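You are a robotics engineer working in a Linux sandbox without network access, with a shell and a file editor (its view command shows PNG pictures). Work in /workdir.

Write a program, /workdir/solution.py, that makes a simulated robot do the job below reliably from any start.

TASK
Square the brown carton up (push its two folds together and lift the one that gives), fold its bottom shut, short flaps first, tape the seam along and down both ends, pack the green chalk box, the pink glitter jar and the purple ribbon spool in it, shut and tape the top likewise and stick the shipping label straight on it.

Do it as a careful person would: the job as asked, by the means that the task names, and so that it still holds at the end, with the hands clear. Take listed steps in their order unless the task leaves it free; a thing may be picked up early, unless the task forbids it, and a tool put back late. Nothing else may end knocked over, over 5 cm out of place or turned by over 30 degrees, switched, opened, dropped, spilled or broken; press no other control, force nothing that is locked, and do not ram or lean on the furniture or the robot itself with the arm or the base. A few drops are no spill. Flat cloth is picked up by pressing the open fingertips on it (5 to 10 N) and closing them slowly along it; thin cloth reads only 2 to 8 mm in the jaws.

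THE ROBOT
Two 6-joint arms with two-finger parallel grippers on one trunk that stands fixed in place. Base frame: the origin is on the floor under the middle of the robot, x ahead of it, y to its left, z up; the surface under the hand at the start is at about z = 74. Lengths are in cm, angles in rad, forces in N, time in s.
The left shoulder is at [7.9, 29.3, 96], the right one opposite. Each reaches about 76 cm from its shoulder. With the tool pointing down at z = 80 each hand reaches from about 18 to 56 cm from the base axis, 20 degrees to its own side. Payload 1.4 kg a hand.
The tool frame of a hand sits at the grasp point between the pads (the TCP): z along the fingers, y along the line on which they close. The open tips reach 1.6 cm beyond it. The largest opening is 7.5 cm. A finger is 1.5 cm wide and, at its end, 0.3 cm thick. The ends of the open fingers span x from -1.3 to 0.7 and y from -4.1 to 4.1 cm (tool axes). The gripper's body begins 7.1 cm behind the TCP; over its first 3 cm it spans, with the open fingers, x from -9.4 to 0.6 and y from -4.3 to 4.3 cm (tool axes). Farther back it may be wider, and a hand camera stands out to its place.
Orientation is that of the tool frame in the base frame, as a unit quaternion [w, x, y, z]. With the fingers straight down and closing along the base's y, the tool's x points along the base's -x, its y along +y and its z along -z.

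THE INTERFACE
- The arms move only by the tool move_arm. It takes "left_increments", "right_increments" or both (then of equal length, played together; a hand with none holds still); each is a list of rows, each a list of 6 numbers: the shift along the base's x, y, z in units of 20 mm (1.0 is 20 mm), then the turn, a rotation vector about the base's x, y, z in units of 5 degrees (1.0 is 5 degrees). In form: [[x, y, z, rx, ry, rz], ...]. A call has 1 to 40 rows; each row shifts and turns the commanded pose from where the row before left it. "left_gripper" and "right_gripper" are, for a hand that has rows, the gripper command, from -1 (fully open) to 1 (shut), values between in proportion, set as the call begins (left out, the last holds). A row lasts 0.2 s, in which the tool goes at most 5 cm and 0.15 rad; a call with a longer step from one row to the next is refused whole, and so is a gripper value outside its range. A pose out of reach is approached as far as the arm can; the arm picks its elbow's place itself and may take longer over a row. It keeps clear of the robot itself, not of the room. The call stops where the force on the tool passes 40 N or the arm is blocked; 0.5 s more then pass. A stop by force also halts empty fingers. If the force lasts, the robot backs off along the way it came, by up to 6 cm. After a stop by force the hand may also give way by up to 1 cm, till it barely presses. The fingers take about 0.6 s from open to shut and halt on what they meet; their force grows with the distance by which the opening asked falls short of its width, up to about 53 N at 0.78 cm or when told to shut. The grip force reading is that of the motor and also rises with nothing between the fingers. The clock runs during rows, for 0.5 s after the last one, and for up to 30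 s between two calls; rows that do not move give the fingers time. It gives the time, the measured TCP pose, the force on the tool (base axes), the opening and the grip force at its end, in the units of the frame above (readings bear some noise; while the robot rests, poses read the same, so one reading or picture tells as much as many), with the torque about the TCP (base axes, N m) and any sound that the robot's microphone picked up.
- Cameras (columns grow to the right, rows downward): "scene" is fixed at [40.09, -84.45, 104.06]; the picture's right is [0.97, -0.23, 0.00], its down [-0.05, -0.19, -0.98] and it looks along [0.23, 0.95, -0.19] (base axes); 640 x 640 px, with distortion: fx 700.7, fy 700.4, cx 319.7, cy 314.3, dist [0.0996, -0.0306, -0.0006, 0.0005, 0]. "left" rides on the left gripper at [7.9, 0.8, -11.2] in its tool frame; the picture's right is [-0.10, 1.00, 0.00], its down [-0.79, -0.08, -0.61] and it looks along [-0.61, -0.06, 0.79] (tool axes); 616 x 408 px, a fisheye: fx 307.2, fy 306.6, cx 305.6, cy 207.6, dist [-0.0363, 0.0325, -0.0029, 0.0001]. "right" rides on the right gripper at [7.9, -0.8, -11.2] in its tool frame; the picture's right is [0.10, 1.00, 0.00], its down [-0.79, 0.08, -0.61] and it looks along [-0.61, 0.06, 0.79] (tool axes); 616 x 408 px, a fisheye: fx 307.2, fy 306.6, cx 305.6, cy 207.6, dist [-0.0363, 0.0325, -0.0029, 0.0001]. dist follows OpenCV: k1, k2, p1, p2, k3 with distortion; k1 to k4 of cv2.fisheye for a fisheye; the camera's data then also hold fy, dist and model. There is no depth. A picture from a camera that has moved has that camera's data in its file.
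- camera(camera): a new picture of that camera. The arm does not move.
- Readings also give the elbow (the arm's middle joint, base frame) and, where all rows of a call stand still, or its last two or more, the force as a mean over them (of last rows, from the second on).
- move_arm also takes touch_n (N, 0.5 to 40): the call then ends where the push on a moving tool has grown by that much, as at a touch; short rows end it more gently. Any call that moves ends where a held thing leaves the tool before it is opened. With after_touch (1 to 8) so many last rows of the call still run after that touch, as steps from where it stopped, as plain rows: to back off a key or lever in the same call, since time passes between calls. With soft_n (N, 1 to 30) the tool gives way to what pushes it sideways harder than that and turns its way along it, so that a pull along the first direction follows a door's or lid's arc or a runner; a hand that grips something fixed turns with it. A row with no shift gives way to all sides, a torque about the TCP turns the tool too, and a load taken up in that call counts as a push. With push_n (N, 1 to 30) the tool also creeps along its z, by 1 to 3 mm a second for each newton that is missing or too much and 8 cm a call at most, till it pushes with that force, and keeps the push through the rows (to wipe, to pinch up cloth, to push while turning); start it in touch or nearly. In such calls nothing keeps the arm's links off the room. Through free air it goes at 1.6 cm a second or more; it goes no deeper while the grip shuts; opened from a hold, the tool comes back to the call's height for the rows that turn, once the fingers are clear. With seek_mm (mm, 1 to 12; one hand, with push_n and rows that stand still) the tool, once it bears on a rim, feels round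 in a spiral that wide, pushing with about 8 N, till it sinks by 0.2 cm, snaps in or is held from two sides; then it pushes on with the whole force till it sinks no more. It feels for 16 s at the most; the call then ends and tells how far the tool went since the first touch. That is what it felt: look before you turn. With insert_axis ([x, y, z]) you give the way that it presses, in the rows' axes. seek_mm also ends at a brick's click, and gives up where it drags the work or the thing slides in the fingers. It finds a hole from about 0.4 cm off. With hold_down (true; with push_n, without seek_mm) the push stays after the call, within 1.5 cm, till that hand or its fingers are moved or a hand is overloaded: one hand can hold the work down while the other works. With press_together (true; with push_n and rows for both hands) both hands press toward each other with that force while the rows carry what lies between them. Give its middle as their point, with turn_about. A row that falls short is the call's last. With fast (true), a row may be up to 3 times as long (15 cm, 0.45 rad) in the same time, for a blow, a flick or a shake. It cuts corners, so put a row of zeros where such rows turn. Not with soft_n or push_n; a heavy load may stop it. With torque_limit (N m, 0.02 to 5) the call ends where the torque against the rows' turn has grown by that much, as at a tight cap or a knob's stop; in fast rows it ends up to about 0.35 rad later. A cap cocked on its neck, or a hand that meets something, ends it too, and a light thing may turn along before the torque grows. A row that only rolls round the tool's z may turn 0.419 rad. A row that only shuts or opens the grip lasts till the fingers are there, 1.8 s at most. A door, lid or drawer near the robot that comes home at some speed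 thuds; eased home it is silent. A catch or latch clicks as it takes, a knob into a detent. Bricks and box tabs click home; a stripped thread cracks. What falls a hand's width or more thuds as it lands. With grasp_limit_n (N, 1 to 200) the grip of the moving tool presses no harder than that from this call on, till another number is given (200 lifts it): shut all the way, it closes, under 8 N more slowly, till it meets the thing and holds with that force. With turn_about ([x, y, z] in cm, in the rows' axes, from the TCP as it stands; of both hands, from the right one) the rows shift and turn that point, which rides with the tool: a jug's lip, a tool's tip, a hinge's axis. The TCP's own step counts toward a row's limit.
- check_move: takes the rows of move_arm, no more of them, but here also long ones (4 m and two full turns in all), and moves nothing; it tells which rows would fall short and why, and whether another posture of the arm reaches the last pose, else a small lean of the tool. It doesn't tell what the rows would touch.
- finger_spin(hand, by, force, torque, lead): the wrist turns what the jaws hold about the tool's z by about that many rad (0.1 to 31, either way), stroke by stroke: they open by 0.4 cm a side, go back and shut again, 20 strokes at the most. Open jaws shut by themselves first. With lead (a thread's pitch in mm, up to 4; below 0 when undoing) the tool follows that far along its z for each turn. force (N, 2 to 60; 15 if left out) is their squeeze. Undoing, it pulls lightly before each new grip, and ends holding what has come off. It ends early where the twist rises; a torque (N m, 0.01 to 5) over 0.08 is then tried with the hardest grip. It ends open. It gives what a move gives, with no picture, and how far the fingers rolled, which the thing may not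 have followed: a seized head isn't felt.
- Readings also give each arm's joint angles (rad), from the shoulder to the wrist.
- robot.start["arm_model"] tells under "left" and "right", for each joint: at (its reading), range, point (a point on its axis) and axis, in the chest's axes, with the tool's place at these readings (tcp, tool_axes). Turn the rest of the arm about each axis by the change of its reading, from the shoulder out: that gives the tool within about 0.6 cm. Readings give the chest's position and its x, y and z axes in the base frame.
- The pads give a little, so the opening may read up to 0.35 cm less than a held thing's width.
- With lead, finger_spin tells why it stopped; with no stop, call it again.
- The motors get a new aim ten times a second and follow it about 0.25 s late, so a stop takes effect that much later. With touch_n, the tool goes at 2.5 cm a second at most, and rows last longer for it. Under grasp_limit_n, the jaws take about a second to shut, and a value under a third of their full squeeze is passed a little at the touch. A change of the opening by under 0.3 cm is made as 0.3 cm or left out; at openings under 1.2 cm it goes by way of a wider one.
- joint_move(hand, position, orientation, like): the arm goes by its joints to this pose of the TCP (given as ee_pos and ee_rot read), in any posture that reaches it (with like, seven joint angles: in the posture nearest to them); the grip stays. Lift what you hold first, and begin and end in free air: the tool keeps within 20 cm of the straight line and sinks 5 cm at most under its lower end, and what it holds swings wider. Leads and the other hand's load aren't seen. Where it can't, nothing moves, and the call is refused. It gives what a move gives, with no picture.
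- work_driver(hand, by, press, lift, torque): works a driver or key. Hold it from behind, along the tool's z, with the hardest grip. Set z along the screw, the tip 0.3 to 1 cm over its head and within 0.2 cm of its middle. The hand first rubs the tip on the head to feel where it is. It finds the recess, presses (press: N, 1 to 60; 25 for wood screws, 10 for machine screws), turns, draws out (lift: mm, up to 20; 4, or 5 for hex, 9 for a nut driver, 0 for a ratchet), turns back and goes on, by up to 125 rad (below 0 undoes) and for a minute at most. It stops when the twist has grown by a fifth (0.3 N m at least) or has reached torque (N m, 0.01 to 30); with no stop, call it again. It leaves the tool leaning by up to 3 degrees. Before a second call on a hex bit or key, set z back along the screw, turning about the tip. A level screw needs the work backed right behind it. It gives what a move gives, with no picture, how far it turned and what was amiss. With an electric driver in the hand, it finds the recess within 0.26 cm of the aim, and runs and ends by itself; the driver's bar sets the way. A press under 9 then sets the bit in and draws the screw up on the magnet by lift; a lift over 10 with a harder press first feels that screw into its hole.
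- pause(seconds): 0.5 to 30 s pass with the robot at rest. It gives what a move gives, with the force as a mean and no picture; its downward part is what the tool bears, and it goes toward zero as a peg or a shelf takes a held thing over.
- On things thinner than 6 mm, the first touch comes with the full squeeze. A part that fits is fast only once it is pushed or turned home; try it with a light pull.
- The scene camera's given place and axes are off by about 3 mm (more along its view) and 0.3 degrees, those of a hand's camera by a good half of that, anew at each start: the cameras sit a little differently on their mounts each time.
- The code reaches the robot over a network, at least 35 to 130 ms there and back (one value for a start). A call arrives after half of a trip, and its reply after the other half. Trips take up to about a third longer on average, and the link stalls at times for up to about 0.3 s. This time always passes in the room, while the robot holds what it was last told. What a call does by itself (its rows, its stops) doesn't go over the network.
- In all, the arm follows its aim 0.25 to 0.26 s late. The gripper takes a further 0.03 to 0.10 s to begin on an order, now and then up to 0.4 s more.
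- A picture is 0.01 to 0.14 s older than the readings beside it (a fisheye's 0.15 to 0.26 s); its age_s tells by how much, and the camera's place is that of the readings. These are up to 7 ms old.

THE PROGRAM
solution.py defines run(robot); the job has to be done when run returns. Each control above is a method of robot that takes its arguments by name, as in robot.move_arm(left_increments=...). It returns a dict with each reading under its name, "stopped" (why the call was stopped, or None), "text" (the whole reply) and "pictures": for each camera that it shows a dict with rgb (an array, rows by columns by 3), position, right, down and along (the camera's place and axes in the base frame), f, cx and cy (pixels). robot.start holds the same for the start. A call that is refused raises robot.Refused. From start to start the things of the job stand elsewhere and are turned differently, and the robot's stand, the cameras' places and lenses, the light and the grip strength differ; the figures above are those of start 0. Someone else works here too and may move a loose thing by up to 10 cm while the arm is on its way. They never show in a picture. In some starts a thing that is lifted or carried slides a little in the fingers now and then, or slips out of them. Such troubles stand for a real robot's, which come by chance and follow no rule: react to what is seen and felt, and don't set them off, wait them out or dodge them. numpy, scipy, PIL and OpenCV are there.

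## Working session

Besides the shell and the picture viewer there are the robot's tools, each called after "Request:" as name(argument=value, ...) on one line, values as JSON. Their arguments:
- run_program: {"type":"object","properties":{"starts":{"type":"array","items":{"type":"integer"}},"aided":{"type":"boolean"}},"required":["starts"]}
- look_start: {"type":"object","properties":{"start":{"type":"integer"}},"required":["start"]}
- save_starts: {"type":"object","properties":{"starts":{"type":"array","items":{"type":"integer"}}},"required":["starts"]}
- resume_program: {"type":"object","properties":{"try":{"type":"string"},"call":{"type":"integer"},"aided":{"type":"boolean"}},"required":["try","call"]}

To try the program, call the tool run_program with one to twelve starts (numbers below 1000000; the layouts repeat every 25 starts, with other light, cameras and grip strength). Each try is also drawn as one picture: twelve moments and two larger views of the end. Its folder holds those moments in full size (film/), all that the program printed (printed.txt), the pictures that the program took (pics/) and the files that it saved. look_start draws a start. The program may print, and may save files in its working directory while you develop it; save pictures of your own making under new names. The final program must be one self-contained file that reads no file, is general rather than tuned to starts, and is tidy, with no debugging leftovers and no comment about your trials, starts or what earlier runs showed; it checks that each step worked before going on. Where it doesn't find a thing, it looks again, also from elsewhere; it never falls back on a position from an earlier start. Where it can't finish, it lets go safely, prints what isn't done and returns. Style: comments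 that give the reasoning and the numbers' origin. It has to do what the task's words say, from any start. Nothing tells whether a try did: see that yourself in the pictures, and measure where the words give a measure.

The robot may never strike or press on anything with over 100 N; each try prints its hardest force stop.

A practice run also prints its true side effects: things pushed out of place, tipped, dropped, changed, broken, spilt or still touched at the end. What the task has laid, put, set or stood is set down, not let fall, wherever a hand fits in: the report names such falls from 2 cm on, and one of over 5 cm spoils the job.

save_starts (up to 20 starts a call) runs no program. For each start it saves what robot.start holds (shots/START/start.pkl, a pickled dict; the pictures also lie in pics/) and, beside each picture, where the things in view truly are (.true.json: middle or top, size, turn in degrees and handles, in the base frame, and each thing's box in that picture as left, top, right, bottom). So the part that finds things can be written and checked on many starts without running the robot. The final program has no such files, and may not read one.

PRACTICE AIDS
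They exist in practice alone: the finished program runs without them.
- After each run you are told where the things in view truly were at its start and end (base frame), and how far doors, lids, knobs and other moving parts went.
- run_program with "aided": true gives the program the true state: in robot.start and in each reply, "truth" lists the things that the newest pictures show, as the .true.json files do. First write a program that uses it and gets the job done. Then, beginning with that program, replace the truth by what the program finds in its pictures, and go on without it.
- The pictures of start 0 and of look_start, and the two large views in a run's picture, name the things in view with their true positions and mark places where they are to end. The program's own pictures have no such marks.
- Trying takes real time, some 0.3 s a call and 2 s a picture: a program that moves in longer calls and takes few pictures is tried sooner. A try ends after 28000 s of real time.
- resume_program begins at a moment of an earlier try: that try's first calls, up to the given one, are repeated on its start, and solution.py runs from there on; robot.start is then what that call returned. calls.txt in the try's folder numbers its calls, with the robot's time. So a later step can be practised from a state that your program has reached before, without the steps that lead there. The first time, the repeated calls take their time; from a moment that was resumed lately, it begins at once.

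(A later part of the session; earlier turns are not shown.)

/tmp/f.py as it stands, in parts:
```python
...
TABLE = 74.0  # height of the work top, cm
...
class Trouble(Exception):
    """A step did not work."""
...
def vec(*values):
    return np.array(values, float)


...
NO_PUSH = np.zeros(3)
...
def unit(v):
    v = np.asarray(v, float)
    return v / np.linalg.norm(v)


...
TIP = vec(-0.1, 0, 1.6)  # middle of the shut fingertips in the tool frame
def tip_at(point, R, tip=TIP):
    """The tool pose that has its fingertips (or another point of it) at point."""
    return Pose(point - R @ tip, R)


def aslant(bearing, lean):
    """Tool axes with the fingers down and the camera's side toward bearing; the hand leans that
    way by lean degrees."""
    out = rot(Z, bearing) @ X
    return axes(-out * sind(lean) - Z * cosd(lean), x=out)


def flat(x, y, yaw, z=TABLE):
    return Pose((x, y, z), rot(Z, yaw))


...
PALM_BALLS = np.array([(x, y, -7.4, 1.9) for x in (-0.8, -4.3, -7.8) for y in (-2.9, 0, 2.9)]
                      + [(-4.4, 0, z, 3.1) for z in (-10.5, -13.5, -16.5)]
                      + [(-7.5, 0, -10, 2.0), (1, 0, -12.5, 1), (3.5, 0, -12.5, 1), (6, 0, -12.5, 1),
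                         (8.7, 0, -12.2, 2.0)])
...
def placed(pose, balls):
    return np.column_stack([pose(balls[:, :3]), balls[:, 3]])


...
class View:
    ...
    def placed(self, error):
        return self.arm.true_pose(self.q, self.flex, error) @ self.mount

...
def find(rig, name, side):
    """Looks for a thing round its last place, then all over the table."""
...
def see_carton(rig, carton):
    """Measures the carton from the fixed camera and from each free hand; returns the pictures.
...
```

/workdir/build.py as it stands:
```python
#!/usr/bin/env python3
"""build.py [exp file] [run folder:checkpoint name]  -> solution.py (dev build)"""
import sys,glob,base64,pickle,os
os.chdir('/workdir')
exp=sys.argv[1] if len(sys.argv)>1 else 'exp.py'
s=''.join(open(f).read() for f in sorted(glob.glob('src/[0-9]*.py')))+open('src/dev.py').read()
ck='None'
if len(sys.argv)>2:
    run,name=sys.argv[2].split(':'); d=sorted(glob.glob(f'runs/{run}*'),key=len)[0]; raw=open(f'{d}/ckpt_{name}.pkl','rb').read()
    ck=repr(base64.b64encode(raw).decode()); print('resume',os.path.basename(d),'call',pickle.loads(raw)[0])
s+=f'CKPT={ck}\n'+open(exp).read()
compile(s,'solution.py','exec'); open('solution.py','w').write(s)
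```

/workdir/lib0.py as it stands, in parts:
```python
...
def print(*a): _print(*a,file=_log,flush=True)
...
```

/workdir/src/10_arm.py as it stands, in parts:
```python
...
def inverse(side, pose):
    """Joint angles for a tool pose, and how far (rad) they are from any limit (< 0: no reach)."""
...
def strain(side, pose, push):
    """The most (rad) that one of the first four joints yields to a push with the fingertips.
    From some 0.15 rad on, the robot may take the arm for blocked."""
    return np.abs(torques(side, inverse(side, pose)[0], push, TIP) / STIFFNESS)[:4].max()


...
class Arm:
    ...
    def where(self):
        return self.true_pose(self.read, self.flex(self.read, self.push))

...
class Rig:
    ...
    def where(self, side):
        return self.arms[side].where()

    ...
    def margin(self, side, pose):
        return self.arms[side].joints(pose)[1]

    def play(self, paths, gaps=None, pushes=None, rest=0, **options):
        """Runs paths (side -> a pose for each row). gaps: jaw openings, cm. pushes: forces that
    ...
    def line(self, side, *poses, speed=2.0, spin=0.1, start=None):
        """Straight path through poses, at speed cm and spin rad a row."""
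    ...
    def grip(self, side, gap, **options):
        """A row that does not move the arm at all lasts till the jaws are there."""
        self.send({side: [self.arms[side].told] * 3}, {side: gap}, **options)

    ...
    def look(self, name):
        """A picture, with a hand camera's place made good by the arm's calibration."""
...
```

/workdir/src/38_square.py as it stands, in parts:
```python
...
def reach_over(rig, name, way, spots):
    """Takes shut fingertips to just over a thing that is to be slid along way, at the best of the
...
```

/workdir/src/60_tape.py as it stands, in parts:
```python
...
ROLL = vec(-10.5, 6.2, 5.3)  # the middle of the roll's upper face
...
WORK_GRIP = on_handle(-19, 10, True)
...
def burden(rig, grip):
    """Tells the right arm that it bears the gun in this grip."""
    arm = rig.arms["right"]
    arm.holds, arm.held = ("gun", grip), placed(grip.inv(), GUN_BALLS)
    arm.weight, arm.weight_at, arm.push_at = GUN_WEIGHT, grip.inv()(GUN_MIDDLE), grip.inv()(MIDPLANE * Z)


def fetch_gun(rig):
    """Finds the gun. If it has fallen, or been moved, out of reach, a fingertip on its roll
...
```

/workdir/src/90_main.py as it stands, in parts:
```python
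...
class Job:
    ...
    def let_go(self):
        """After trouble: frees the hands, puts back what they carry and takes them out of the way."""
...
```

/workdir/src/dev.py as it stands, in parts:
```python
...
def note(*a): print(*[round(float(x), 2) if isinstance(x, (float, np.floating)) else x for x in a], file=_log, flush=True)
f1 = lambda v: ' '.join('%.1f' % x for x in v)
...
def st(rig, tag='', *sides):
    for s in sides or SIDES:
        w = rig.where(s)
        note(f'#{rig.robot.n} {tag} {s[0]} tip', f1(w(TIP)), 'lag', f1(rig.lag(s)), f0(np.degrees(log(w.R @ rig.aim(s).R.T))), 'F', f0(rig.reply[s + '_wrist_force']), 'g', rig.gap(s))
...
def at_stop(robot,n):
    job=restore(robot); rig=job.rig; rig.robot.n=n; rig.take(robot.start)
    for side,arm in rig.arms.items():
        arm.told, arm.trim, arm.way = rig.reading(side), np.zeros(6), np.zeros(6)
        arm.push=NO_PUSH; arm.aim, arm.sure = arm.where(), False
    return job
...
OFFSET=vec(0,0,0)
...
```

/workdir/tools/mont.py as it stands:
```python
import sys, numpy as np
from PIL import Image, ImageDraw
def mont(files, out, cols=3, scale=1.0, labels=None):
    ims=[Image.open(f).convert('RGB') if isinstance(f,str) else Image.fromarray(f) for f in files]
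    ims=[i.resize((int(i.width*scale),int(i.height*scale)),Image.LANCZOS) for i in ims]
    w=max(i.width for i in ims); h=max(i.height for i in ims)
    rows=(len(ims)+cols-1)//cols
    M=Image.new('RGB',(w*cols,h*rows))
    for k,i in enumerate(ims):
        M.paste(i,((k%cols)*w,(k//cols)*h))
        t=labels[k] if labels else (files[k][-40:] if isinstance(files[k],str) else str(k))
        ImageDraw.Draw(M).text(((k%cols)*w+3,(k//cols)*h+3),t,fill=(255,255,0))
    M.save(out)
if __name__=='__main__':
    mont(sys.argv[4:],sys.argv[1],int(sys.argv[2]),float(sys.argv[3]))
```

```bash
cd /workdir && cat src/10_arm.py
```

```text
# ---------------------------------------------------------------- the arms
# Link lengths and joint ranges are those of robot.start["arm_model"], reduced to
# the six joints that move: turret, shoulder, elbow, wrist pitch, wrist swing, roll.

UPPER, FORE, FORE_BEND = 26.4, np.hypot(24.5, 6.0), np.arctan2(6.0, 24.5)
WRIST, HAND, HAND_SIDE = 7.4, 16.63, 4.4
LOW = vec(-2.583, -1.536, 0.035, -1.536, 0.035, -2.059)
HIGH = vec(3.019, 2.059, 3.054, 1.536, 3.107, 2.059)
AHEAD = np.array([[0, 0, 1.0], [0, 1, 0], [-1, 0, 0]])  # the tool with a straight wrist
# The servos act as springs (N m/rad: force reading against lag) with dry friction
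# (N m: lag at rest times stiffness). Both are fed forward.
STIFFNESS = vec(80, 80, 80, 10, 10, 10)
FRICTION = vec(0.33, 1.05, 0.8, 0.105, 0.095, 0.07)
# Beyond the encoders the links bend (rad per N m) and have a little play (rad).
BENDING = np.radians([0.1, 0.11, 0.06, 0.45, 0.45, 0.45])
PLAY = np.radians([0.16, 0.04, 0.04, 0.03, 0.07, 0.0])
CAMERA = vec(7.9, 0, -11.2)  # about where a hand's camera sits in the tool frame


def inverse(side, pose):
    """Joint angles for a tool pose, and how far (rad) they are from any limit (< 0: no reach)."""
    g, R = SIDES[side], pose.R
    w = pose.p - HAND * R[:, 2] - HAND_SIDE * R[:, 0] - (6, 30 * g, 96)
    turret = np.arctan2(w[1], w[0])
    c, s = np.cos(turret), np.sin(turret)
    M = np.array([[c, s, 0], [-s, c, 0], [0, 0, 1]]) @ R @ AHEAD.T
    swing, roll = np.arcsin(np.clip(M[1, 0], -1, 1)), np.arctan2(-M[1, 2], M[1, 1])
    pitch = (np.arctan2(-M[2, 0], M[0, 0]) + np.pi / 2) % (2 * np.pi) - np.pi / 2
    r, h = np.hypot(w[0], w[1]) - 2 - WRIST * np.cos(pitch), w[2] + WRIST * np.sin(pitch)
    span = np.hypot(r, h)
    bend = np.arccos(np.clip((span ** 2 - UPPER ** 2 - FORE ** 2) / (2 * UPPER * FORE), -1, 1))
    shoulder = np.arctan2(r, h) - np.arctan2(FORE * np.sin(bend), UPPER + FORE * np.cos(bend))
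    elbow = bend + FORE_BEND
    q = vec(-g * turret, shoulder, elbow, pitch + np.pi / 2 - shoulder - elbow,
            np.pi / 2 + g * swing, -g * roll)
    return q, min((q - LOW).min(), (HIGH - q).min(), (UPPER + FORE - span) / 10)


def chain(side, q):
    """The tool pose, and a point on each joint's axis and its direction."""
    g = SIDES[side]
    out, across = vec(np.cos(q[0]), -g * np.sin(q[0]), 0), vec(g * np.sin(q[0]), np.cos(q[0]), 0)
    base = vec(6, 30 * g, 96)
    shoulder = base + 2 * out
    elbow = shoulder + UPPER * (np.sin(q[1]) * out + np.cos(q[1]) * Z)
    lean = q[1] + q[2] - FORE_BEND
    wrist = elbow + FORE * (np.sin(lean) * out + np.cos(lean) * Z)
    lean = q[1] + q[2] + q[3]
    ahead = np.sin(lean) * out + np.cos(lean) * Z
    up = np.cross(ahead, across)
    hub = wrist + WRIST * ahead
    z = np.sin(q[4]) * ahead - g * np.cos(q[4]) * across
    y0 = np.cross(up, z)
    x, y = -np.cos(q[5]) * up - g * np.sin(q[5]) * y0, np.cos(q[5]) * y0 - g * np.sin(q[5]) * up
    pose = Pose(hub + HAND * z + HAND_SIDE * x, np.column_stack([x, y, z]))
    return (pose, np.array([base, shoulder, elbow, wrist, hub, hub]),
            np.array([-g * Z, across, across, across, g * up, -g * z]))


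def forward(side, q):
    return chain(side, q)[0]


def torques(side, q, force, point):
    """Joint torques (N m) of a force (N, base axes) at a point of the tool (tool frame)."""
    pose, points, directions = chain(side, q)
    return (np.cross(pose(point) - points, force) * directions).sum(1) / 100


def strain(side, pose, push):
    """The most (rad) that one of the first four joints yields to a push with the fingertips.
    From some 0.15 rad on, the robot may take the arm for blocked."""
    return np.abs(torques(side, inverse(side, pose)[0], push, TIP) / STIFFNESS)[:4].max()


def own_weight(side, q):
    """Joint torques of the arm's own weight; rough masses, as they only scale BENDING."""
    pose, points, directions = chain(side, q)
    places = [points[1:3].mean(0), points[2:4].mean(0), points[3:5].mean(0), points[4],
              points[4] + 7 * pose.R[:, 2]]
    total = np.zeros(6)
    for carried_by, mass, place in zip((2, 3, 4, 4, 6), (1.4, 1.0, 0.45, 0.35, 0.75), places):
        moment = (np.cross(place - points, -9.81 * mass * Z) * directions).sum(1) / 100
        total[:carried_by] += moment[:carried_by]
    return total


class Arm:
    """One arm: what it is told, where it is meant to be, and how its readings err."""

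    def __init__(self, side):
        self.side = side
        self.error = np.zeros(15)  # joint zeros (rad), hand mount (cm, rad), arm's foot (cm)
        self.told, self.sure = None, True  # the robot's commanded pose, and whether it is known for certain
        self.aim = None  # where the tool is truly meant to be
        self.outlook = None  # the last aim that was only for a picture, and may be given up
        self.read = None  # joint readings at the last reply
        self.way = np.zeros(6)  # way in which each joint last went, -1 to 1
        self.trim = np.zeros(6)  # what settling has added to the joint commands
        self.weight, self.weight_at = 0.0, np.zeros(3)  # N, and its place in the tool frame
        self.holds = None  # the name of what the hand carries, and the grip on it
        self.held = np.zeros((0, 4))  # balls (tool frame) round that
        self.push, self.push_at = np.zeros(3), TIP  # force that the tool is to exert

    def empty(self):
        self.holds, self.held, self.weight, self.push_at = None, np.zeros((0, 4)), 0.0, TIP

    def load(self, q, push):
        return (torques(self.side, q, -self.weight * Z, self.weight_at)
                - torques(self.side, q, push, self.push_at))

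    def flex(self, q, push):
        return BENDING * (own_weight(self.side, q) + self.load(q, push)) - PLAY * self.way

    def true_pose(self, q, flex, error=None):
        e = self.error if error is None else error
        return forward(self.side, q + e[:6] + flex) @ Pose(e[6:9], exp(e[9:12])) + e[12:]

    def where(self):
        return self.true_pose(self.read, self.flex(self.read, self.push))

    def joints(self, pose, push=None):
        """The readings at which the tool is truly at pose, and their margin to the limits."""
        e = self.error
        q, margin = inverse(self.side, (pose + -e[12:]) @ Pose(e[6:9], exp(e[9:12])).inv())
        reach = margin if q[2] < FORE_BEND + 0.6 else 1.0
        q = q - e[:6] - self.flex(q, self.push if push is None else push)
        return q, min(reach, (q - LOW).min(), (HIGH - q).min())

    def command(self, q, push):
        """Joint commands that hold the readings q against friction and load."""
        return q + self.trim + (FRICTION * self.way - self.load(q, push)) / STIFFNESS


class Rig:
    """Moves both arms in true coordinates."""

    def __init__(self, robot):
        self.robot = robot
        self.arms = {side: Arm(side) for side in SIDES}
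        self.things = {}  # name -> where each thing was last seen or put
        self.homes = {}  # name -> where a tool was first taken from
        self.room = {}  # name -> the block that it takes up
        self.greys = {}  # camera -> the table's colour in its last picture
        self.scene_error = Pose()  # where the fixed camera is, from where it is said to be
        self.doubted = None  # the place that the fixed camera last said the carton had left
        self.sounds = ""  # all that the microphone has picked up
        self.take(robot.start)
        for side, arm in self.arms.items():
            arm.told, arm.aim = self.reading(side), arm.where()

    def reading(self, side):
        w, x, y, z = self.reply[side + "_ee_rot"]
        return Pose(self.reply[side + "_ee_pos"], Rotation.from_quat([x, y, z, w]).as_matrix())

    def take(self, reply):
        self.reply = reply
        self.sounds += " ".join(str(text) for name, text in reply.items() if "hear" in name)
        for side, arm in self.arms.items():
            arm.read = inverse(side, self.reading(side))[0]

    def where(self, side):
        return self.arms[side].where()

    def aim(self, side):
        return self.arms[side].aim

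    def gap(self, side):
        return self.reply[side + "_finger_gap"]

    def margin(self, side, pose):
        return self.arms[side].joints(pose)[1]

    def play(self, paths, gaps=None, pushes=None, rest=0, **options):
        """Runs paths (side -> a pose for each row). gaps: jaw openings, cm. pushes: forces that
        the tools are to exert by the last row."""
        count = max(len(path) for path in paths.values())
        told = {}
        for side, path in paths.items():
            arm = self.arms[side]
            first, last = arm.push, np.asarray((pushes or {}).get(side, arm.push), float)
            before, told[side] = arm.joints(arm.aim)[0], []
            for k in range(count + rest):
                push = first + (last - first) * min(1, (k + 1) / count)
                q, margin = arm.joints(path[min(k, len(path) - 1)], push)
                arm.sure &= margin > 0
                arm.way = np.clip(arm.way + (q - before) / 0.002, -1, 1)
                before = q
                told[side].append(forward(side, np.clip(arm.command(q, push), LOW + 0.015, HIGH - 0.015)))
            arm.aim, arm.push = path[-1], last
        self.send(told, gaps, **options)

    def send(self, told, gaps=None, **options):
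        rows = {side: [] for side in told}
        for poses in zip(*told.values()):
            steps = {}
            for side, pose in zip(told, poses):
                arm = self.arms[side]
                steps[side] = np.r_[pose.p - arm.told.p, log(pose.R @ arm.told.R.T)]
                arm.told = pose
            # A row may go 5 cm and 0.15 rad at most; longer ones are split.
            parts = max(int(max(np.linalg.norm(s[:3]) / 4.9, np.linalg.norm(s[3:]) / 0.148)) + 1
                        for s in steps.values())
            for side, step in steps.items():
                rows[side] += [(np.r_[step[:3] / 2, np.degrees(step[3:]) / 5] / parts).tolist()] * parts
        for first in range(0, len(rows[side]), 40):
            call = dict(options)
            for side in told:
                call[side + "_increments"] = rows[side][first:first + 40]
                if gaps and gaps.get(side) is not None:
                    call[side + "_gripper"] = float(np.clip(1 - 2 * gaps[side] / 7.5, -1, 1))
            self.take(self.robot.move_arm(**call))
            why = self.reply["stopped"] or " ".join(
                str(text) for name, text in self.reply.items() if "out of reach" in name)
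            if why:
                # The robot has moved its commanded pose back to the tool; after a stop, in both arms.
                for side in SIDES if self.reply["stopped"] else told:
                    arm = self.arms[side]
                    arm.told, arm.trim, arm.way = self.reading(side), np.zeros(6), np.zeros(6)
                    arm.aim, arm.push, arm.sure = arm.where(), NO_PUSH, False
                raise Halted(why)

    def line(self, side, *poses, speed=2.0, spin=0.1, start=None):
        """Straight path through poses, at speed cm and spin rad a row."""
        path, a = [], start or self.aim(side)
        for b in poses:
            n = int(np.ceil(max(np.linalg.norm(b.p - a.p) / speed, np.linalg.norm(log(b.R @ a.R.T)) / spin, 1)))
            path += [a.toward(b, k / n) for k in range(1, n + 1)]
            a = b
        return path

    def swing(self, side, pose, speed=3.5, spin=0.13, start=None):
        """Path on which the joints turn evenly: it never leaves their ranges."""
        a, b = inverse(side, start or self.aim(side))[0], inverse(side, pose)[0]
        fine = [forward(side, a + (b - a) * t) for t in np.linspace(0, 1, 9)]
        n = 8 * max(max(np.linalg.norm(v.p - u.p) / speed, np.linalg.norm(log(v.R @ u.R.T)) / spin)
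                    for u, v in zip(fine, fine[1:]))
        n = max(1, int(np.ceil(n)))
        return [forward(side, a + (b - a) * k / n) for k in range(1, n)] + [pose]

    def go(self, side, *poses, speed=2.0, spin=0.1, gap=None, push=None, **options):
        self.play({side: self.line(side, *poses, speed=speed, spin=spin)}, {side: gap},
                         None if push is None else {side: push}, **options)

    def shift(self, side, by, **options):
        self.go(side, self.aim(side) + np.asarray(by, float), **options)

    def grip(self, side, gap, **options):
        """A row that does not move the arm at all lasts till the jaws are there."""
        self.send({side: [self.arms[side].told] * 3}, {side: gap}, **options)

    def lag(self, side, point=TIP):
        """How far a point of the tool is from where it is meant to be."""
        return self.where(side)(point) - self.aim(side)(point)

    def catch_up(self, side):
        """After a stop or at the end of its reach the robot changes its commanded pose and does not say
        to what. In free air that shows as a lag beyond what friction explains, and the record is made good."""
        arm = self.arms[side]
        meant, got = forward(side, arm.joints(arm.aim)[0]), self.reading(side)
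        if not (alike(meant, got, 1.5, 5) if arm.sure else alike(meant, got, 0.5, 2.5)):
            note("  catch up", self.robot.n, side, arm.sure, got.p - meant.p, np.degrees(log(got.R @ meant.R.T)))  # DEV
            arm.told = Pose(arm.told.p + got.p - meant.p, got.R @ meant.R.T @ arm.told.R)
            self.play({side: [arm.aim] * 3})
        arm.sure = True

    def settle(self, *sides, within=0.12, point=TIP, tries=3):
        """In free air: trims the joint commands till the tools are where they are meant to be."""
        for _ in range(tries):
            told = {}
            for side in sides:
                if np.linalg.norm(self.lag(side, point)) > within:
                    arm = self.arms[side]
                    q = arm.joints(arm.aim)[0]
                    miss = q - arm.read
                    way = np.where(np.abs(miss) > 0.0015, np.sign(miss), arm.way)
                    # A joint that must go on is told to go farther; one that must turn back
                    # has its friction fed the other way, and keeps half of what it overshot.
                    arm.trim += np.where(np.abs(miss) > 0.0015, np.where(way * arm.way > 0, 1.0, 0.3), 0) * miss
                    arm.way = way
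                    told[side] = [forward(side, np.clip(arm.command(q, arm.push), LOW + 0.015, HIGH - 0.015))] * 2
            if not told:
                break
            self.send(told)

    def look(self, name):
        """A picture, with a hand camera's place made good by the arm's calibration."""
        picture = self.robot.camera(camera=name)["pictures"][name]
        view = View(picture, self.arms.get(name), self.reading(name) if name in SIDES else None)
        if name not in SIDES:
            view.pose = view.pose @ self.scene_error
        for side, arm in self.arms.items():
            hand = placed(self.where(side), hand_balls(self.gap(side)))
            links, count = arm_balls(side, arm.read, np.zeros((0, 4))), len(FINGER_BALLS)
            view.hide([hand[:count], hand[count:2 * count], hand[2 * count:2 * count + 9]])
            view.hide([np.array([(6, 30 * SIDES[side], z, 5.5) for z in (90, 98)])])  # its turret
            if arm.holds and arm.holds[0] != "label":
                view.hide([placed(self.where(side), arm.held)])
            if side != name:
                view.hide([hand[2 * count:], links[:4], links[3:10], links[9:]])
        view.balance(self.greys.get(name))
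        self.greys[name] = view.grey
        return view
```

```bash
cd /workdir && cat > exp.py <<'E'
def experiment(robot):
    job=at_stop(robot,525); rig=job.rig
    burden(rig,WORK_GRIP); rig.room.pop('gun',None)
    job.let_go(); see_carton(rig,job.carton)
    global slide
    def slide(rig, grips, way, push=-4.5*Z):
        def move(tag, poses, up=0.0, speed=1.0, **options):
            paths = {side: rig.line(side, *[pose @ grip + up * Z for pose in poses], speed=speed, spin=0.06) for side, grip in grips.items()}
            rig.play(paths, **options); st(rig,tag,'right')
        note('push',push,'grip z',f1(way[0].R@grips['right'].R[:,2]),'roll',f1(way[0](ROLL)),'margins',[round(rig.margin('right',p@grips['right']),2) for p in way])
        st(rig,'over','right')
        move('down',way[:1], speed=0.7)
        move('press',way[:1] * 3, pushes=dict.fromkeys(grips, push))
        rig.look('scene'); rig.look('right'); note('TRUE',rig.robot.truth.get('blue tape gun'))
        for p in way[1:]:
            move('slide',[p], rest=2); rig.look('scene'); t=rig.robot.truth.get('blue tape gun'); note('TRUE',t and (t['centre'],t['yaw'],t['tilt']))
        move('off',way[-1:] * 2, pushes=dict.fromkeys(grips, NO_PUSH))
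        move('up',way[-1:], 4)
        raise Trouble('enough')
    try: fetch_gun(rig)
    except Trouble as e: note(e)
E
./build.py exp.py 144_start249:9; python3 - <<'E'
# where exactly did the slip call sit?
import re
print(open('/workdir/runs/148_start274/calls.txt').read().split('\n')[520:530])
E
grep -n "def let_go" -A22 src/*.py | cut -d- -f3- | head -40; sed -n 1,40p src/dev.py
```

```text
resume 144_start249 call 505
['521 1095.3 s camera', '522 1097.0 s move_arm', '523 1098.8 s move_arm', '524 1103.5 s move_arm', '525 1104.6 s move_arm', '526 1108.1 s move_arm', '527 1113.1 s move_arm', '528 1114.3 s move_arm', '529 1114.5 s camera', '530 1117.5 s move_arm']
src/70_pack.py:82:def let_go(rig, side, height):
    arm = rig.arms[side]
    check_hold(rig, side)
    rig.grip(side, ITEMS[arm.holds[0]][1] + 0.9, grasp_limit_n=200)
    arm.empty()
    rise(rig, side, height, speed=1.2)


def set_down(rig, side, place):
    name, grip = rig.arms[side].holds
    travel(rig, side, eased(rig, side, place @ grip + 5 * Z))
    rig.go(side, place @ grip + 2 * Z)
    rig.settle(side)
    rig.go(side, place @ grip + -0.2 * Z, speed=0.5)
    let_go(rig, side, 6)
    put(rig, name, place)


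def packing_way(rig, name, place):
    """Straight down, but 1.4 cm farther from the end wall till the thing is inside."""
    inward = -1.4 * np.sign(PACKED[name].p[0]) * (name != "glitter jar") * X
    return [eased(rig, "left", place @ (PACKED[name] + (h * Z + (h > 3) * inward))) for h in (18, 14, 11, 8, 5, 2.5, 0)]


src/90_main.py:184:    def let_go(self):
        """After trouble: frees the hands, puts back what they carry and takes them out of the way."""
        rig = self.rig
        back_off(rig)
        for side, arm in rig.arms.items():
            name = arm.holds and arm.holds[0]
            if name == "gun" and abs(rig.gap(side) - HANDLE) < 0.4:
                lay_gun(rig, rig.things[name])
            elif name in ITEMS and holding(rig, side, name):
                set_down(rig, side, rig.things[name])
            elif name and name != "label":
                # It has slipped out, and is looked for from under the hand on.
                fallen = rig.where(side) @ arm.holds[1].inv()
                put(rig, name, flat(*numbers_of(fallen)))
                arm.empty()
        for side in SIDES:


# ======================= development hooks (not in the final program)
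import pickle, base64, time, traceback, resource
_T = [time.process_time()]
np.set_printoptions(precision=1, suppress=True, linewidth=200)
_log = open('log.txt', 'w')
def note(*a): print(*[round(float(x), 2) if isinstance(x, (float, np.floating)) else x for x in a], file=_log, flush=True)
f1 = lambda v: ' '.join('%.1f' % x for x in v)
f0 = lambda v: '(' + ' '.join('%d' % round(x) for x in v) + ')'
class Counted:
    def __init__(s, robot, n=0): s.r = robot; s.n = n; s.start = robot.start; s.Refused = robot.Refused; s.truth = {}; s.ever = {}; s.see(robot.start)
    def see(s, r):
        if r.get('truth'):
            s.truth = {t['name'].replace('brown carton ', ''): t for t in r['truth']}; s.ever.update(s.truth)
    def __getattr__(s, k):
        f = getattr(s.r, k)
        def g(**kw):
            dt = time.process_time() - _T[0]
            if dt > 12: note('  CPU', s.n, dt, 'MB', resource.getrusage(0).ru_maxrss // 1000)
            r = f(**kw); s.n += 1; s.see(r); _T[0] = time.process_time(); return r
        return g
_send = Rig.send
def _send2(self, told, gaps=None, **o):
    try: _send(self, told, gaps, **o)
    except Halted as e: note('  STOP', self.robot.n, str(e)[:140]); raise
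    finally:
        for s in told:
            e = (inverse(s, self.arms[s].told)[0] - self.arms[s].read)[:4]
            if np.abs(e).max() > 0.125: note('  ERR', self.robot.n, s, np.round(e, 3).tolist(), [f.name for f in traceback.extract_stack() if f.name not in ('play','_play2','_send2','send','go')][-1])
        snd = [str(v) for k, v in self.reply.items() if 'sound' in k or 'hear' in k]
        if snd and set(snd[0].split(', ')) - {'rip', 'snap'}: note('  SOUND', self.robot.n, snd)
Rig.send = _send2
_play = Rig.play
def _play2(self, paths, *a, **o):
    for s, P in paths.items():
        q, m = min((self.arms[s].joints(p) for p in P), key=lambda x: x[1])
        if m < 0.01: note('  !! margin', self.robot.n, s, m, q)
    return _play(self, paths, *a, **o)
Rig.play = _play2
```

```bash
cd /workdir && sed -i 's/at_stop(robot,525)/at_stop(robot,524)/' exp.py && ./build.py exp.py 144_start249:9
```

```text
resume 144_start249 call 505
```

Request:
resume_program(try="148_start274", call=524, aided=true)

```text
start 274: the program ran to its end; ended at 1151 s after 29 calls; force stops 0; side effects: none; picture: runs/149_start274/film.png
truly, at the start (base frame, cm): brown carton middle [47.8, -32.9, 74.2], turned -116.0 degrees; green chalk box middle [38.0, 1.0, 75.2], turned -18.0 degrees; brown carton inside top [43.8, -31.0, 81.3], turned -116.0 degrees; pink glitter jar middle [53.7, -16.4, 75.8], turned 64.0 degrees; purple ribbon spool middle [35.6, 16.8, 75.4], turned -109.0 degrees; shipping label middle [50.0, 10.8, 81.5], turned -99.0 degrees; brown carton left bottom flap middle [41.7, -26.7, 74.8], turned to 0.0 degrees (shut 90.0, open 0.0); brown carton front bottom flap middle [40.0, -29.2, 74.2], turned to 0.0 degrees (shut 90.0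, open 0.0); brown carton back bottom flap middle [34.0, -41.8, 75.1], turned to 0.0 degrees (shut 90.0, open 0.0); brown carton left wall middle [49.1, -30.2, 74.8], turned to 2.0 degrees (shut 90.0, open 0.0); brown carton right bottom flap middle [33.1, -44.7, 74.4], turned to -0.0 degrees (shut 90.0, open 0.0); brown carton back wall middle [41.8, -45.6, 75.1], turned to 178.0 degrees (shut 90.0, open 0.0); brown carton right wall middle [40.5, -48.3, 74.4], turned to 2.0 degrees (shut 90.0, open 0.0); brown carton left top flap middle [56.6, -33.8, 74.8], turned to 0.0 degrees (shut 90.0, open 0.0); brown carton front top flap middle [55.6, -36.7, 74.2], turned to 0.0 degrees (shut 90.0, open 0.0); brown carton back top flap middle [49.6, -49.3, 75.1], turned to 0.0 degrees (shut 90.0, open 0.0)
truly, at the end (base frame, cm): brown carton middle [55.6, -10.0, 79.2], turned -49.0 degrees; green chalk box middle [54.4, -18.4, 75.9], turned 131.0 degrees; shipping label middle [50.0, 10.8, 81.5], turned -99.0 degrees; brown carton back wall middle [44.9, -19.5, 79.2], turned to 90.7 degrees (shut 90.0, open 0.0); brown carton back top flap middle [46.6, -18.0, 87.0], turned to 41.5 degrees (shut 90.0, open 0.0); brown carton right wall middle [56.9, -22.4, 79.2], turned to 89.3 degrees (shut 90.0, open 0.0); brown carton right top flap middle [54.5, -19.8, 84.1], turned to 86.5 degrees (shut 90.0, open 0.0); blue tape gun middle [64.6, -60.7, 76.9], turned 117.0 degrees; brown carton left top flap middle [45.9, -9.7, 84.0], turned to 88.6 degrees (shut 90.0, open 0.0); brown carton front top flap middle [53.9, -11.4, 87.1], turned to 37.9 degrees (shut 90.0, open 0.0); brown carton left wall middle [43.5, -7.1, 79.2], turned to 89.3 degrees (shut 90.0, open 0.0);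 leaflet middle [76.9, -28.5, 87.3], turned -97.0 degrees
truly, parts that move: brown carton left bottom flap turns from 90 (shut) to 0 (open) degrees: 0 at the start, -0.4 to 148 on the way, 89.7 at the end; brown carton front bottom flap turns from 90 (shut) to 0 (open) degrees: 0 at the start, -1.7 to 90.3 on the way, 90 at the end; brown carton back bottom flap turns from 90 (shut) to 0 (open) degrees: 0 at the start, -26.1 to 90.3 on the way, 90 at the end; brown carton left wall turns from 90 (shut) to 0 (open) degrees: 2 at the start, 2 to 134.5 on the way, 89.3 at the end; brown carton right bottom flap turns from 90 (shut) to 0 (open) degrees: -0 at the start, -0 to 149.4 on the way, 89.7 at the end; brown carton back wall turns from 90 (shut) to 0 (open) degrees: 178 at the start, 45.5 to 178 on the way, 90.7 at the end; brown carton right wall turns from 90 (shut) to 0 (open) degrees: 2 at the start, 2 to 134.5 on the way, 89.3 at the end; brown carton left top flap turns from 90 (shut) to 0 (open) degrees: 0 at the start, 0 to 147.3 on the way, 88.6 at the end
```

```bash
cd /workdir && cut -c1-330 runs/149_start274/log.txt; ls runs/149_start274/pics | grep png | tr '\n' ' '
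```

```text
  catch up 527 left False [-0.2  0.  -0.4] [ 0.4  0.8 -0.2]
  #532 SEE 50.2 -15.1 129.3 S sh -2 (90 90 40 45) q 0.89 | err 0.8 0.0 -0.1 2 wall 89.3 B -,-,-,- T 89,86,38,42
  sees gun [ 62.2 -45.5 116.1] 0.64 2
  reach over ['right'] 0.51 ['-10.5 6.2 5.3']
  fetch 0.17
push [-2.5  1.5 -5. ] grip z 0.3 -0.6 -0.7 roll 61.2 -57.7 79.3 margins [np.float64(0.94), 1.0, 1.0, np.float64(0.94), np.float64(0.69)]
#539 over r tip 61.1 -57.6 83.5 lag -0.1 0.1 0.2 (0 0 0) F (-13 4 0) g 0.0
#540 down r tip 61.2 -57.7 79.7 lag -0.0 -0.0 0.4 (0 0 0) F (2 0 3) g 0.0
#541 press r tip 61.0 -57.6 79.7 lag -0.2 0.1 0.4 (0 0 0) F (4 -3 7) g 0.0
TRUE {'name': 'blue tape gun', 'centre': [64.7, -60.9, 76.9], 'size': [30.7, 12.5, 5.8], 'yaw': 117.0, 'tilt': 0, 'foot_top_z': [74.0, 79.8], 'handles': [[70.5, -68.4, 76.9]]}
#544 slide r tip 51.5 -52.9 74.9 lag -4.4 1.6 -4.4 (3 11 0) F (5 -2 0) g 0.0
TRUE ([64.6, -60.7, 76.9], 117.0, 0)
#546 slide r tip 46.2 -49.6 75.4 lag -4.4 1.7 -3.9 (4 11 1) F (4 -1 -3) g 0.0
TRUE ([64.6, -60.7, 76.9], 117.0, 0)
#548 slide r tip 41.0 -46.4 76.0 lag -4.3 1.7 -3.3 (4 10 1) F (4 -1 -2) g 0.0
TRUE ([64.6, -60.7, 76.9], 117.0, 0)
#550 slide r tip 35.8 -43.4 76.6 lag -4.2 1.6 -2.7 (4 9 1) F (3 -1 -2) g 0.0
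TRUE ([64.6, -60.7, 76.9], 117.0, 0)
#552 off r tip 39.8 -44.9 79.4 lag -0.2 0.1 0.1 (0 0 0) F (2 0 -3) g 0.0
#553 up r tip 40.0 -44.9 83.4 lag -0.0 0.1 0.1 (0 0 0) F (1 0 -3) g 0.0
enough
579_left.png 581_right.png 582_scene.png 584_right.png 586_right.png 592_scene.png 593_right.png 595_scene.png 597_scene.png 599_scene.png 601_scene.png 
```

```bash
cd /workdir && grep -n "def aslant" -A8 src/*.py | cut -d- -f3-; grep -n "def tip_at" -A5 src/*.py | cut -d- -f3-; sed -n 1,150p src/15_room.py; grep -n "sees gun\|fetch\|TRUE\|reach over" runs/147_start267/log.txt | head -8 | cut -c1-250
```

```text
src/00_head.py:127:def aslant(bearing, lean):
    """Tool axes with the fingers down and the camera's side toward bearing; the hand leans that
    way by lean degrees."""
    out = rot(Z, bearing) @ X
    return axes(-out * sind(lean) - Z * cosd(lean), x=out)


def flat(x, y, yaw, z=TABLE):
    return Pose((x, y, z), rot(Z, yaw))
src/00_head.py:122:def tip_at(point, R, tip=TIP):
    """The tool pose that has its fingertips (or another point of it) at point."""
    return Pose(point - R @ tip, R)


def aslant(bearing, lean):


# ---------------------------------------------------------------- keeping clear
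# Arms are clouds of balls (x, y, z, radius), measured on pictures of one hand taken by the
# other; everything else is a block: a pose and half sizes.

PALM_BALLS = np.array([(x, y, -7.4, 1.9) for x in (-0.8, -4.3, -7.8) for y in (-2.9, 0, 2.9)]
                      + [(-4.4, 0, z, 3.1) for z in (-10.5, -13.5, -16.5)]
                      + [(-7.5, 0, -10, 2.0), (1, 0, -12.5, 1), (3.5, 0, -12.5, 1), (6, 0, -12.5, 1),
                         (8.7, 0, -12.2, 2.0)])
FINGER_BALLS = np.array([(0.2, 0.1, 1.1, 0.5), (-0.8, 0.1, 1.1, 0.5), (-0.1, 0.3, -0.3, 0.85), (-1.5, 0.3, -0.3, 0.85),
                         (-0.4, 0.7, -2.2, 1.2), (-2.6, 0.7, -2.2, 1.2), (-0.6, 1.2, -5, 1.5), (-3, 1.2, -4.7, 1.5),
                         (-5.6, 1.2, -5.3, 1.5), (-8.1, 1.2, -6, 1.5)])
# The slab that carries both arms, with the margin that the robot keeps from it, their turrets and the table.
FIXED = {"stand": (Pose((2, 0, 86.5)), vec(12.7, 42, 3.5)), "table": (Pose((60, 0, TABLE - 20)), vec(40, 99, 20)),
         **{side + " turret": (Pose((7, 30 * g, 95)), vec(7, 7, 7)) for side, g in SIDES.items()}}


def hand_balls(gap):
    finger = FINGER_BALLS + (0, gap / 2, 0, 0)
    return np.vstack([finger, finger * (1, -1, 1, 1), PALM_BALLS])


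def placed(pose, balls):
    return np.column_stack([pose(balls[:, :3]), balls[:, 3]])


def arm_balls(side, q, hand):
    """The hand's balls (tool frame), placed, then 4 of the wrist, 6 of the forearm and 4 of the upper
    arm. These are fitted to where check_move says that the arms would meet."""
    pose, (_, shoulder, elbow, wrist, hub, _), directions = chain(side, q)
    motor, end = hub + 6 * SIDES[side] * directions[4], wrist + 2 * unit(np.cross(wrist - elbow, directions[2]))
    links = np.vstack([motor, np.linspace(hub, wrist, 3), np.linspace(end, elbow, 7)[1:],
                       np.linspace(elbow, shoulder, 6)[1:-1]])
    return np.vstack([placed(pose, hand), np.column_stack([links, [3.7, 3.8, 4.4, 5.2] + [3.8] * 10])])


def to_block(balls, pose, half):
    beyond = np.abs((balls[:, :3] - pose.p) @ pose.R) - half
    return (np.linalg.norm(np.maximum(beyond, 0), axis=1) + np.minimum(beyond.max(1), 0) - balls[:, 3]).min()


def to_balls(a, b):
    return (cdist(a[:, :3], b[:, :3]) - a[:, 3:] - b[:, 3]).min()


def from_trunk(balls):
    return min(to_block(balls, *block) for name, block in FIXED.items() if name != "table")


def clearances(rig, side, gap=None, ignore=()):
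    """A function of the joint angles: the distances from that arm to the other and to each block."""
    def balls(side, gap):
        return np.vstack([hand_balls(max(rig.gap(side), gap or 0)), rig.arms[side].held])

    other = OTHER[side]
    hand, there = balls(side, gap), arm_balls(other, inverse(other, rig.aim(other))[0], balls(other, 0))
    blocks = [block for name, block in {**FIXED, **rig.room}.items() if name not in ignore]
    if "other arm" in ignore:
        there = there[-1:]

    def distances(q):
        here = arm_balls(side, q, hand)
        # The wrist stays well ahead of the turret's axis and of the robot: else the posture flips.
        wrist = here[len(hand) + 1:len(hand) + 4, :2] - (6, 30 * SIDES[side])
        ahead = min((wrist @ (np.cos(q[0]), -SIDES[side] * np.sin(q[0]))).min() - 9, wrist[0, 0])
        arms = min(to_balls(here, there), to_balls(here[:len(hand)], here[-4:])) - 1
        return np.array([ahead, arms] + [to_block(here[:-4], *block) for block in blocks])

    return distances


def route(distances, first, last, raised, berth):
    """Joint angles to pass on a free way: straight, else over the top by way of the raised
    postures (one list for each end), else where two random trees meet."""
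    # An end that is nearer to something than berth sets its own bound.
    least = np.minimum(berth, np.minimum(distances(first), distances(last)) - 0.2)

    def free(a, b):
        parts = np.linspace(0, 1, int(np.abs(b - a).max() / 0.05) + 2)[1:]
        return all((distances(a + (b - a) * t) >= least).all() for t in np.r_[parts[::-4], parts])

    trees = [[[end]] + [[end, q] for q in ups if free(end, q)] for end, ups in zip((first, last), raised)]
    ways = sorted((a + b[::-1] for a in trees[0] for b in trees[1]), key=lambda way: np.abs(np.diff(way, axis=0)).sum())
    for way in ways:
        if all(free(a, b) for a, b in zip(way, way[1:])):
            return way[1:]
    random = np.random.default_rng(0)
    for k in range(2000):
        mine, others = trees[k % 2], trees[1 - k % 2]
        branch = mine[random.integers(len(mine))]
        q = branch[-1] + random.normal(0, (0.15, 0.2, 0.2, 0.25, 0.25, 0.25)) + 0.15 * (others[0][0] - branch[-1])
        q = np.clip(q, LOW + 0.12, HIGH - 0.12)
        if q[2] < FORE_BEND + 0.3 or not free(branch[-1], q):
            continue
        mine.append(branch + [q])
        near = min(others, key=lambda b: np.abs(b[-1] - q).max())
        if free(q, near[-1]):
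            way = (mine[-1] + near[::-1])[::1 if k % 2 == 0 else -1]
            kept, i = [], 0
            while i < len(way) - 1:
                i = next(j for j in range(len(way) - 1, i, -1) if j == i + 1 or free(way[i], way[j]))
                kept.append(way[i])
            return kept
    raise NoWay("found no free way for an arm")


def eased(rig, side, pose):
    """pose, leaning toward the shoulder as far as the wrist needs: high up it cannot point down."""
    across = np.cross(pose.p - (6, 30 * SIDES[side], 0), Z)
    leans = (pose.turned(rot(across, angle), pose.p) for angle in range(0, 60, 2))
    return next((lean for lean in leans if rig.margin(side, lean) > 0.08), pose)


def ease(rig, side, poses, gap=7.5, ignore=()):
    """How comfortably an arm takes all these poses: the least of its distance from things (cm)
    and its joints' margin (tenths of a rad)."""
    least = 10 * min(rig.margin(side, pose) for pose in poses)
    if least > 0:
        distances = clearances(rig, side, gap, ignore)
        least = min(least, *(distances(inverse(side, pose)[0]).min() for pose in poses))
    return least


def rise(rig, side, by, **options):
    rig.go(side, *[eased(rig, side, rig.aim(side) + h * Z) for h in np.linspace(0, by, int(by / 3) + 2)[1:]], **options)


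def travel(rig, side, pose, gap=None, rest=0, speed=3.2):
    """Takes one hand to pose through free air."""
    def raised(pose):
        q = inverse(side, pose)[0]
        ups = [inverse(side, pose + rise * Z) for rise in (4, 8, 14, 20)]
        return [up for up, margin in ups if margin > 0.1] + [q - (0, tilt, 0, 0, 0, 0) for tilt in (0.25, 0.5)]

    here, other = rig.aim(side), rig.arms[OTHER[side]]
    if other.aim is other.outlook and clearances(rig, side, gap)(inverse(side, pose)[0])[1] < 2:
        park(rig, other.side)
    rig.arms[side].trim = np.zeros(6)  # it held for the last posture only
    # 2 cm covers the lag of the soft arms. If the robot finds that too near to itself, a wider way is taken.
    for berth in (2.0, 4.0, 6.0):
        path = [here]
        for q in route(clearances(rig, side, gap), inverse(side, here)[0], inverse(side, pose)[0],
                       (raised(here), raised(pose)), berth):
            path += rig.swing(side, forward(side, q), speed=speed, start=path[-1])
        try:
            rig.play({side: path[1:]}, {side: gap}, rest=rest)
            return rig.catch_up(side)
        except Halted as why:
            if "would meet" not in str(why):
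2:  sees gun [ 72.2 -33.4 110. ] 0.68 2
3:  reach over ['right'] 0.51 ['-10.5 6.2 5.3']
4:  fetch 0.19
5:  sees gun [ 44.4 -31.7 122.8] 0.71 2
6:TRUE {'name': 'blue tape gun', 'centre': [47.9, -46.9, 76.9], 'size': [30.7, 12.5, 5.8], 'yaw': 123.0, 'tilt': 0, 'foot_top_z': [74.0, 79.8], 'handles': [[54.4, -53.8, 76.9]]}
7:  sees gun [ 45.2 -31.5 120.9] 0.75 2
10:  sees gun [ 44.3 -31.6 123. ] 0.7 2
20:  sees gun [ 56.  -69.1  11. ] 0.75 2
```

```bash
cd /workdir && P=runs/149_start274/pics; python3 tools/mont.py view/c.png 3 0.75 $P/586_right.png $P/593_right.png $P/592_scene.png
```

```text
(no output)
```

View /workdir/view/c.png

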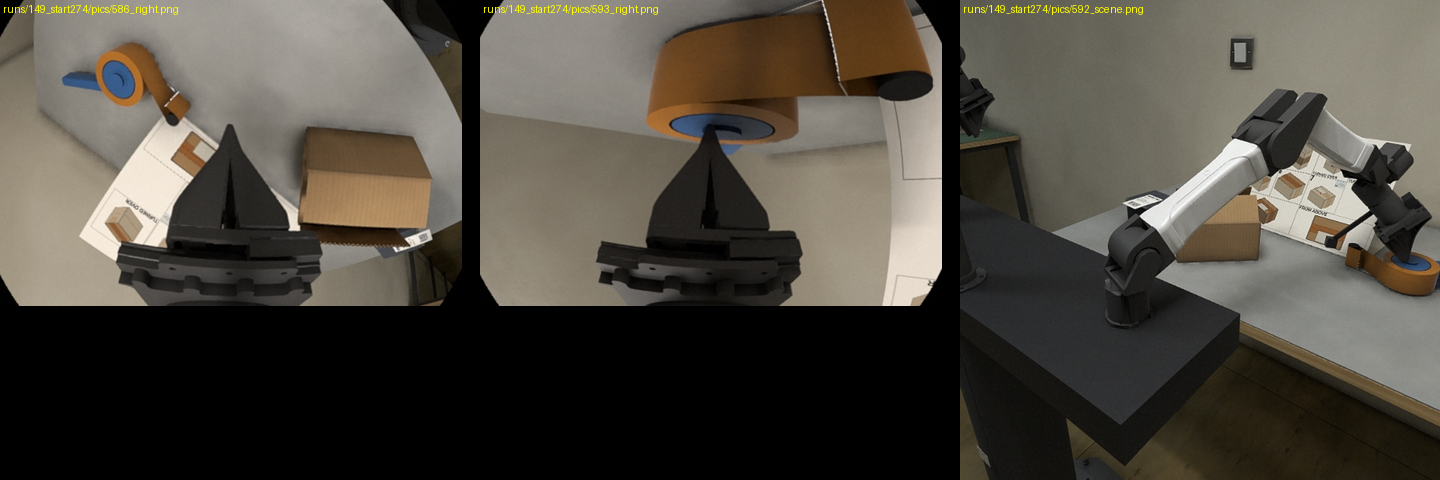

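```bash
cd /workdir && cat > /tmp/h.py <<'E'
exec(open('/workdir/tools/dev.py').read())
for lean in (15,25,30,35,40,45,50,55):
    r=50
    while inverse('right',tip_at(vec(6+r,-30,TABLE+4),aslant(180,lean)))[1]>0.08 or r<52: r+=0.25
    p=tip_at(vec(6+r-0.5,-30,TABLE+4),aslant(180,lean))
    b=placed(p,PALM_BALLS)
    near=30
    while inverse('right',tip_at(vec(6+near,-30,TABLE+4),aslant(180,lean)))[1]<0.08: near+=0.25
    print(lean,'reach',near,r,'lowest palm above table',round((b[:,2]-b[:,3]).min()-TABLE,1),'strain 3,3',round(strain('right',p,vec(-3,0,-3)),3),'3,2',round(strain('right',p,vec(-3,0,-2)),3))
E
python3 /tmp/h.py
```

```text
15 reach 30 54.75 lowest palm above table 11.0 strain 3,3 0.085 3,2 0.083
25 reach 30 59.5 lowest palm above table 10.6 strain 3,3 0.096 3,2 0.089
30 reach 30 61.75 lowest palm above table 9.6 strain 3,3 0.1 3,2 0.091
35 reach 30 63.75 lowest palm above table 8.3 strain 3,3 0.104 3,2 0.093
40 reach 30 66.0 lowest palm above table 6.9 strain 3,3 0.107 3,2 0.094
45 reach 30 68.0 lowest palm above table 5.5 strain 3,3 0.109 3,2 0.094
50 reach 30 69.75 lowest palm above table 4.1 strain 3,3 0.11 3,2 0.093
55 reach 31.25 71.5 lowest palm above table 2.7 strain 3,3 0.11 3,2 0.092
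```

```bash
cd /workdir && cat > exp.py <<'E'
def experiment(robot):
    job=at_stop(robot,524); rig=job.rig
    burden(rig,WORK_GRIP); rig.room.pop('gun',None)
    job.let_go(); see_carton(rig,job.carton)
    gun = find(rig, "gun", "right")
    way = [gun + t * (vec(40, -45, TABLE + ROLL[2]) - gun(ROLL)) for t in np.linspace(0, 1, 13)]
    toward=unit(way[-1].p-gun.p)
    grips = reach_over(rig, "gun", way, [{"right": ROLL-3.5*toward@gun.R}])
    rig.grip('right',1.5)
    push = 4 * toward - 7 * Z
    give = max(strain("right", pose @ grips["right"], push) for pose in way); push*=min(1,0.12/give)
    def move(tag, poses, up=0.0, speed=1.0, **options):
        paths = {side: rig.line(side, *[pose @ grip + up * Z for pose in poses], speed=speed, spin=0.06) for side, grip in grips.items()}
        rig.play(paths, **options); st(rig,tag,'right')
    def show():
        rig.look('right'); t=rig.robot.truth.get('blue tape gun')
        if t:
            g=flat(*t['centre'][:2],t['yaw']); roll=g(ROLL-(-14.15,5.05,0)); d=rig.where('right')(TIP)-roll-OFFSET
            note('   TRUE',t['centre'],t['yaw'],t['tilt'],'tip beyond %.1f aside %.1f up %.1f'%(-d@toward,d@np.cross(Z,toward),d[2]))
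    note('push',push,'grip z',f1(way[0].R@grips['right'].R[:,2]),'roll',f1(way[0](ROLL)))
    move('down',way[:1], speed=0.7); show()
    move('press',way[:1] * 3, pushes=dict.fromkeys(grips, push)); show()
    for p in way[1:5]:
        move('slide',[p], rest=2); show()
    move('slide',way[5:], rest=2); show()
    move('off',way[-1:] * 2, pushes=dict.fromkeys(grips, NO_PUSH))
    move('up',way[-1:], 4)
E
./build.py exp.py 144_start249:9
```

```text
resume 144_start249 call 505
```

Request:
resume_program(try="148_start274", call=524, aided=true)

```text
start 274: the program ran to its end; ended at 1175 s after 39 calls; force stops 0; side effects: none; picture: runs/150_start274/film.png
truly, at the start (base frame, cm): brown carton middle [47.8, -32.9, 74.2], turned -116.0 degrees; green chalk box middle [38.0, 1.0, 75.2], turned -18.0 degrees; brown carton inside top [43.8, -31.0, 81.3], turned -116.0 degrees; pink glitter jar middle [53.7, -16.4, 75.8], turned 64.0 degrees; purple ribbon spool middle [35.6, 16.8, 75.4], turned -109.0 degrees; shipping label middle [50.0, 10.8, 81.5], turned -99.0 degrees; brown carton left bottom flap middle [41.7, -26.7, 74.8], turned to 0.0 degrees (shut 90.0, open 0.0); brown carton front bottom flap middle [40.0, -29.2, 74.2], turned to 0.0 degrees (shut 90.0, open 0.0); brown carton back bottom flap middle [34.0, -41.8, 75.1], turned to 0.0 degrees (shut 90.0, open 0.0); brown carton left wall middle [49.1, -30.2, 74.8], turned to 2.0 degrees (shut 90.0, open 0.0); brown carton right bottom flap middle [33.1, -44.7, 74.4], turned to -0.0 degrees (shut 90.0, open 0.0); brown carton back wall middle [41.8, -45.6, 75.1], turned to 178.0 degrees (shut 90.0, open 0.0); brown carton right wall middle [40.5, -48.3, 74.4],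 turned to 2.0 degrees (shut 90.0, open 0.0); brown carton left top flap middle [56.6, -33.8, 74.8], turned to 0.0 degrees (shut 90.0, open 0.0); brown carton front top flap middle [55.6, -36.7, 74.2], turned to 0.0 degrees (shut 90.0, open 0.0); brown carton back top flap middle [49.6, -49.3, 75.1], turned to 0.0 degrees (shut 90.0, open 0.0)
truly, at the end (base frame, cm): brown carton middle [55.6, -10.0, 79.2], turned -49.0 degrees; green chalk box middle [54.4, -18.4, 75.9], turned 131.0 degrees; shipping label middle [50.0, 10.8, 81.5], turned -99.0 degrees; blue tape gun middle [37.5, -47.8, 76.9], turned 38.0 degrees; brown carton back wall middle [44.9, -19.5, 79.2], turned to 90.7 degrees (shut 90.0, open 0.0); brown carton right wall middle [56.9, -22.4, 79.2], turned to 89.3 degrees (shut 90.0, open 0.0); brown carton back top flap middle [46.6, -18.0, 87.0], turned to 41.5 degrees (shut 90.0, open 0.0); brown carton right top flap middle [54.5, -19.8, 84.1], turned to 86.5 degrees (shut 90.0, open 0.0); brown carton left top flap middle [45.9, -9.7, 84.0], turned to 88.6 degrees (shut 90.0, open 0.0); brown carton front top flap middle [53.9, -11.4, 87.1], turned to 37.9 degrees (shut 90.0, open 0.0); leaflet middle [76.1, -28.6, 87.3], turned -99.0 degrees; brown carton left wall middle [43.5, -7.1, 79.2], turned to 89.3 degrees (shut 90.0, open 0.0)
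truly, parts that move: brown carton left bottom flap turns from 90 (shut) to 0 (open) degrees: 0 at the start, 0 to 0 on the way, 0 at the end; brown carton front bottom flap turns from 90 (shut) to 0 (open) degrees: 0 at the start, 0 to 0 on the way, 0 at the end; brown carton back bottom flap turns from 90 (shut) to 0 (open) degrees: 0 at the start, 0 to 90 on the way, 90 at the end; brown carton left wall turns from 90 (shut) to 0 (open) degrees: 2 at the start, 2 to 89.3 on the way, 89.3 at the end; brown carton right bottom flap turns from 90 (shut) to 0 (open) degrees: -0 at the start, -0 to -0 on the way, -0 at the end; brown carton back wall turns from 90 (shut) to 0 (open) degrees: 178 at the start, 90.7 to 178 on the way, 90.7 at the end; brown carton right wall turns from 90 (shut) to 0 (open) degrees: 2 at the start, 2 to 89.3 on the way, 89.3 at the end; brown carton left top flap turns from 90 (shut) to 0 (open) degrees: 0 at the start, 0 to 88.6 on the way, 88.6 at the end
```

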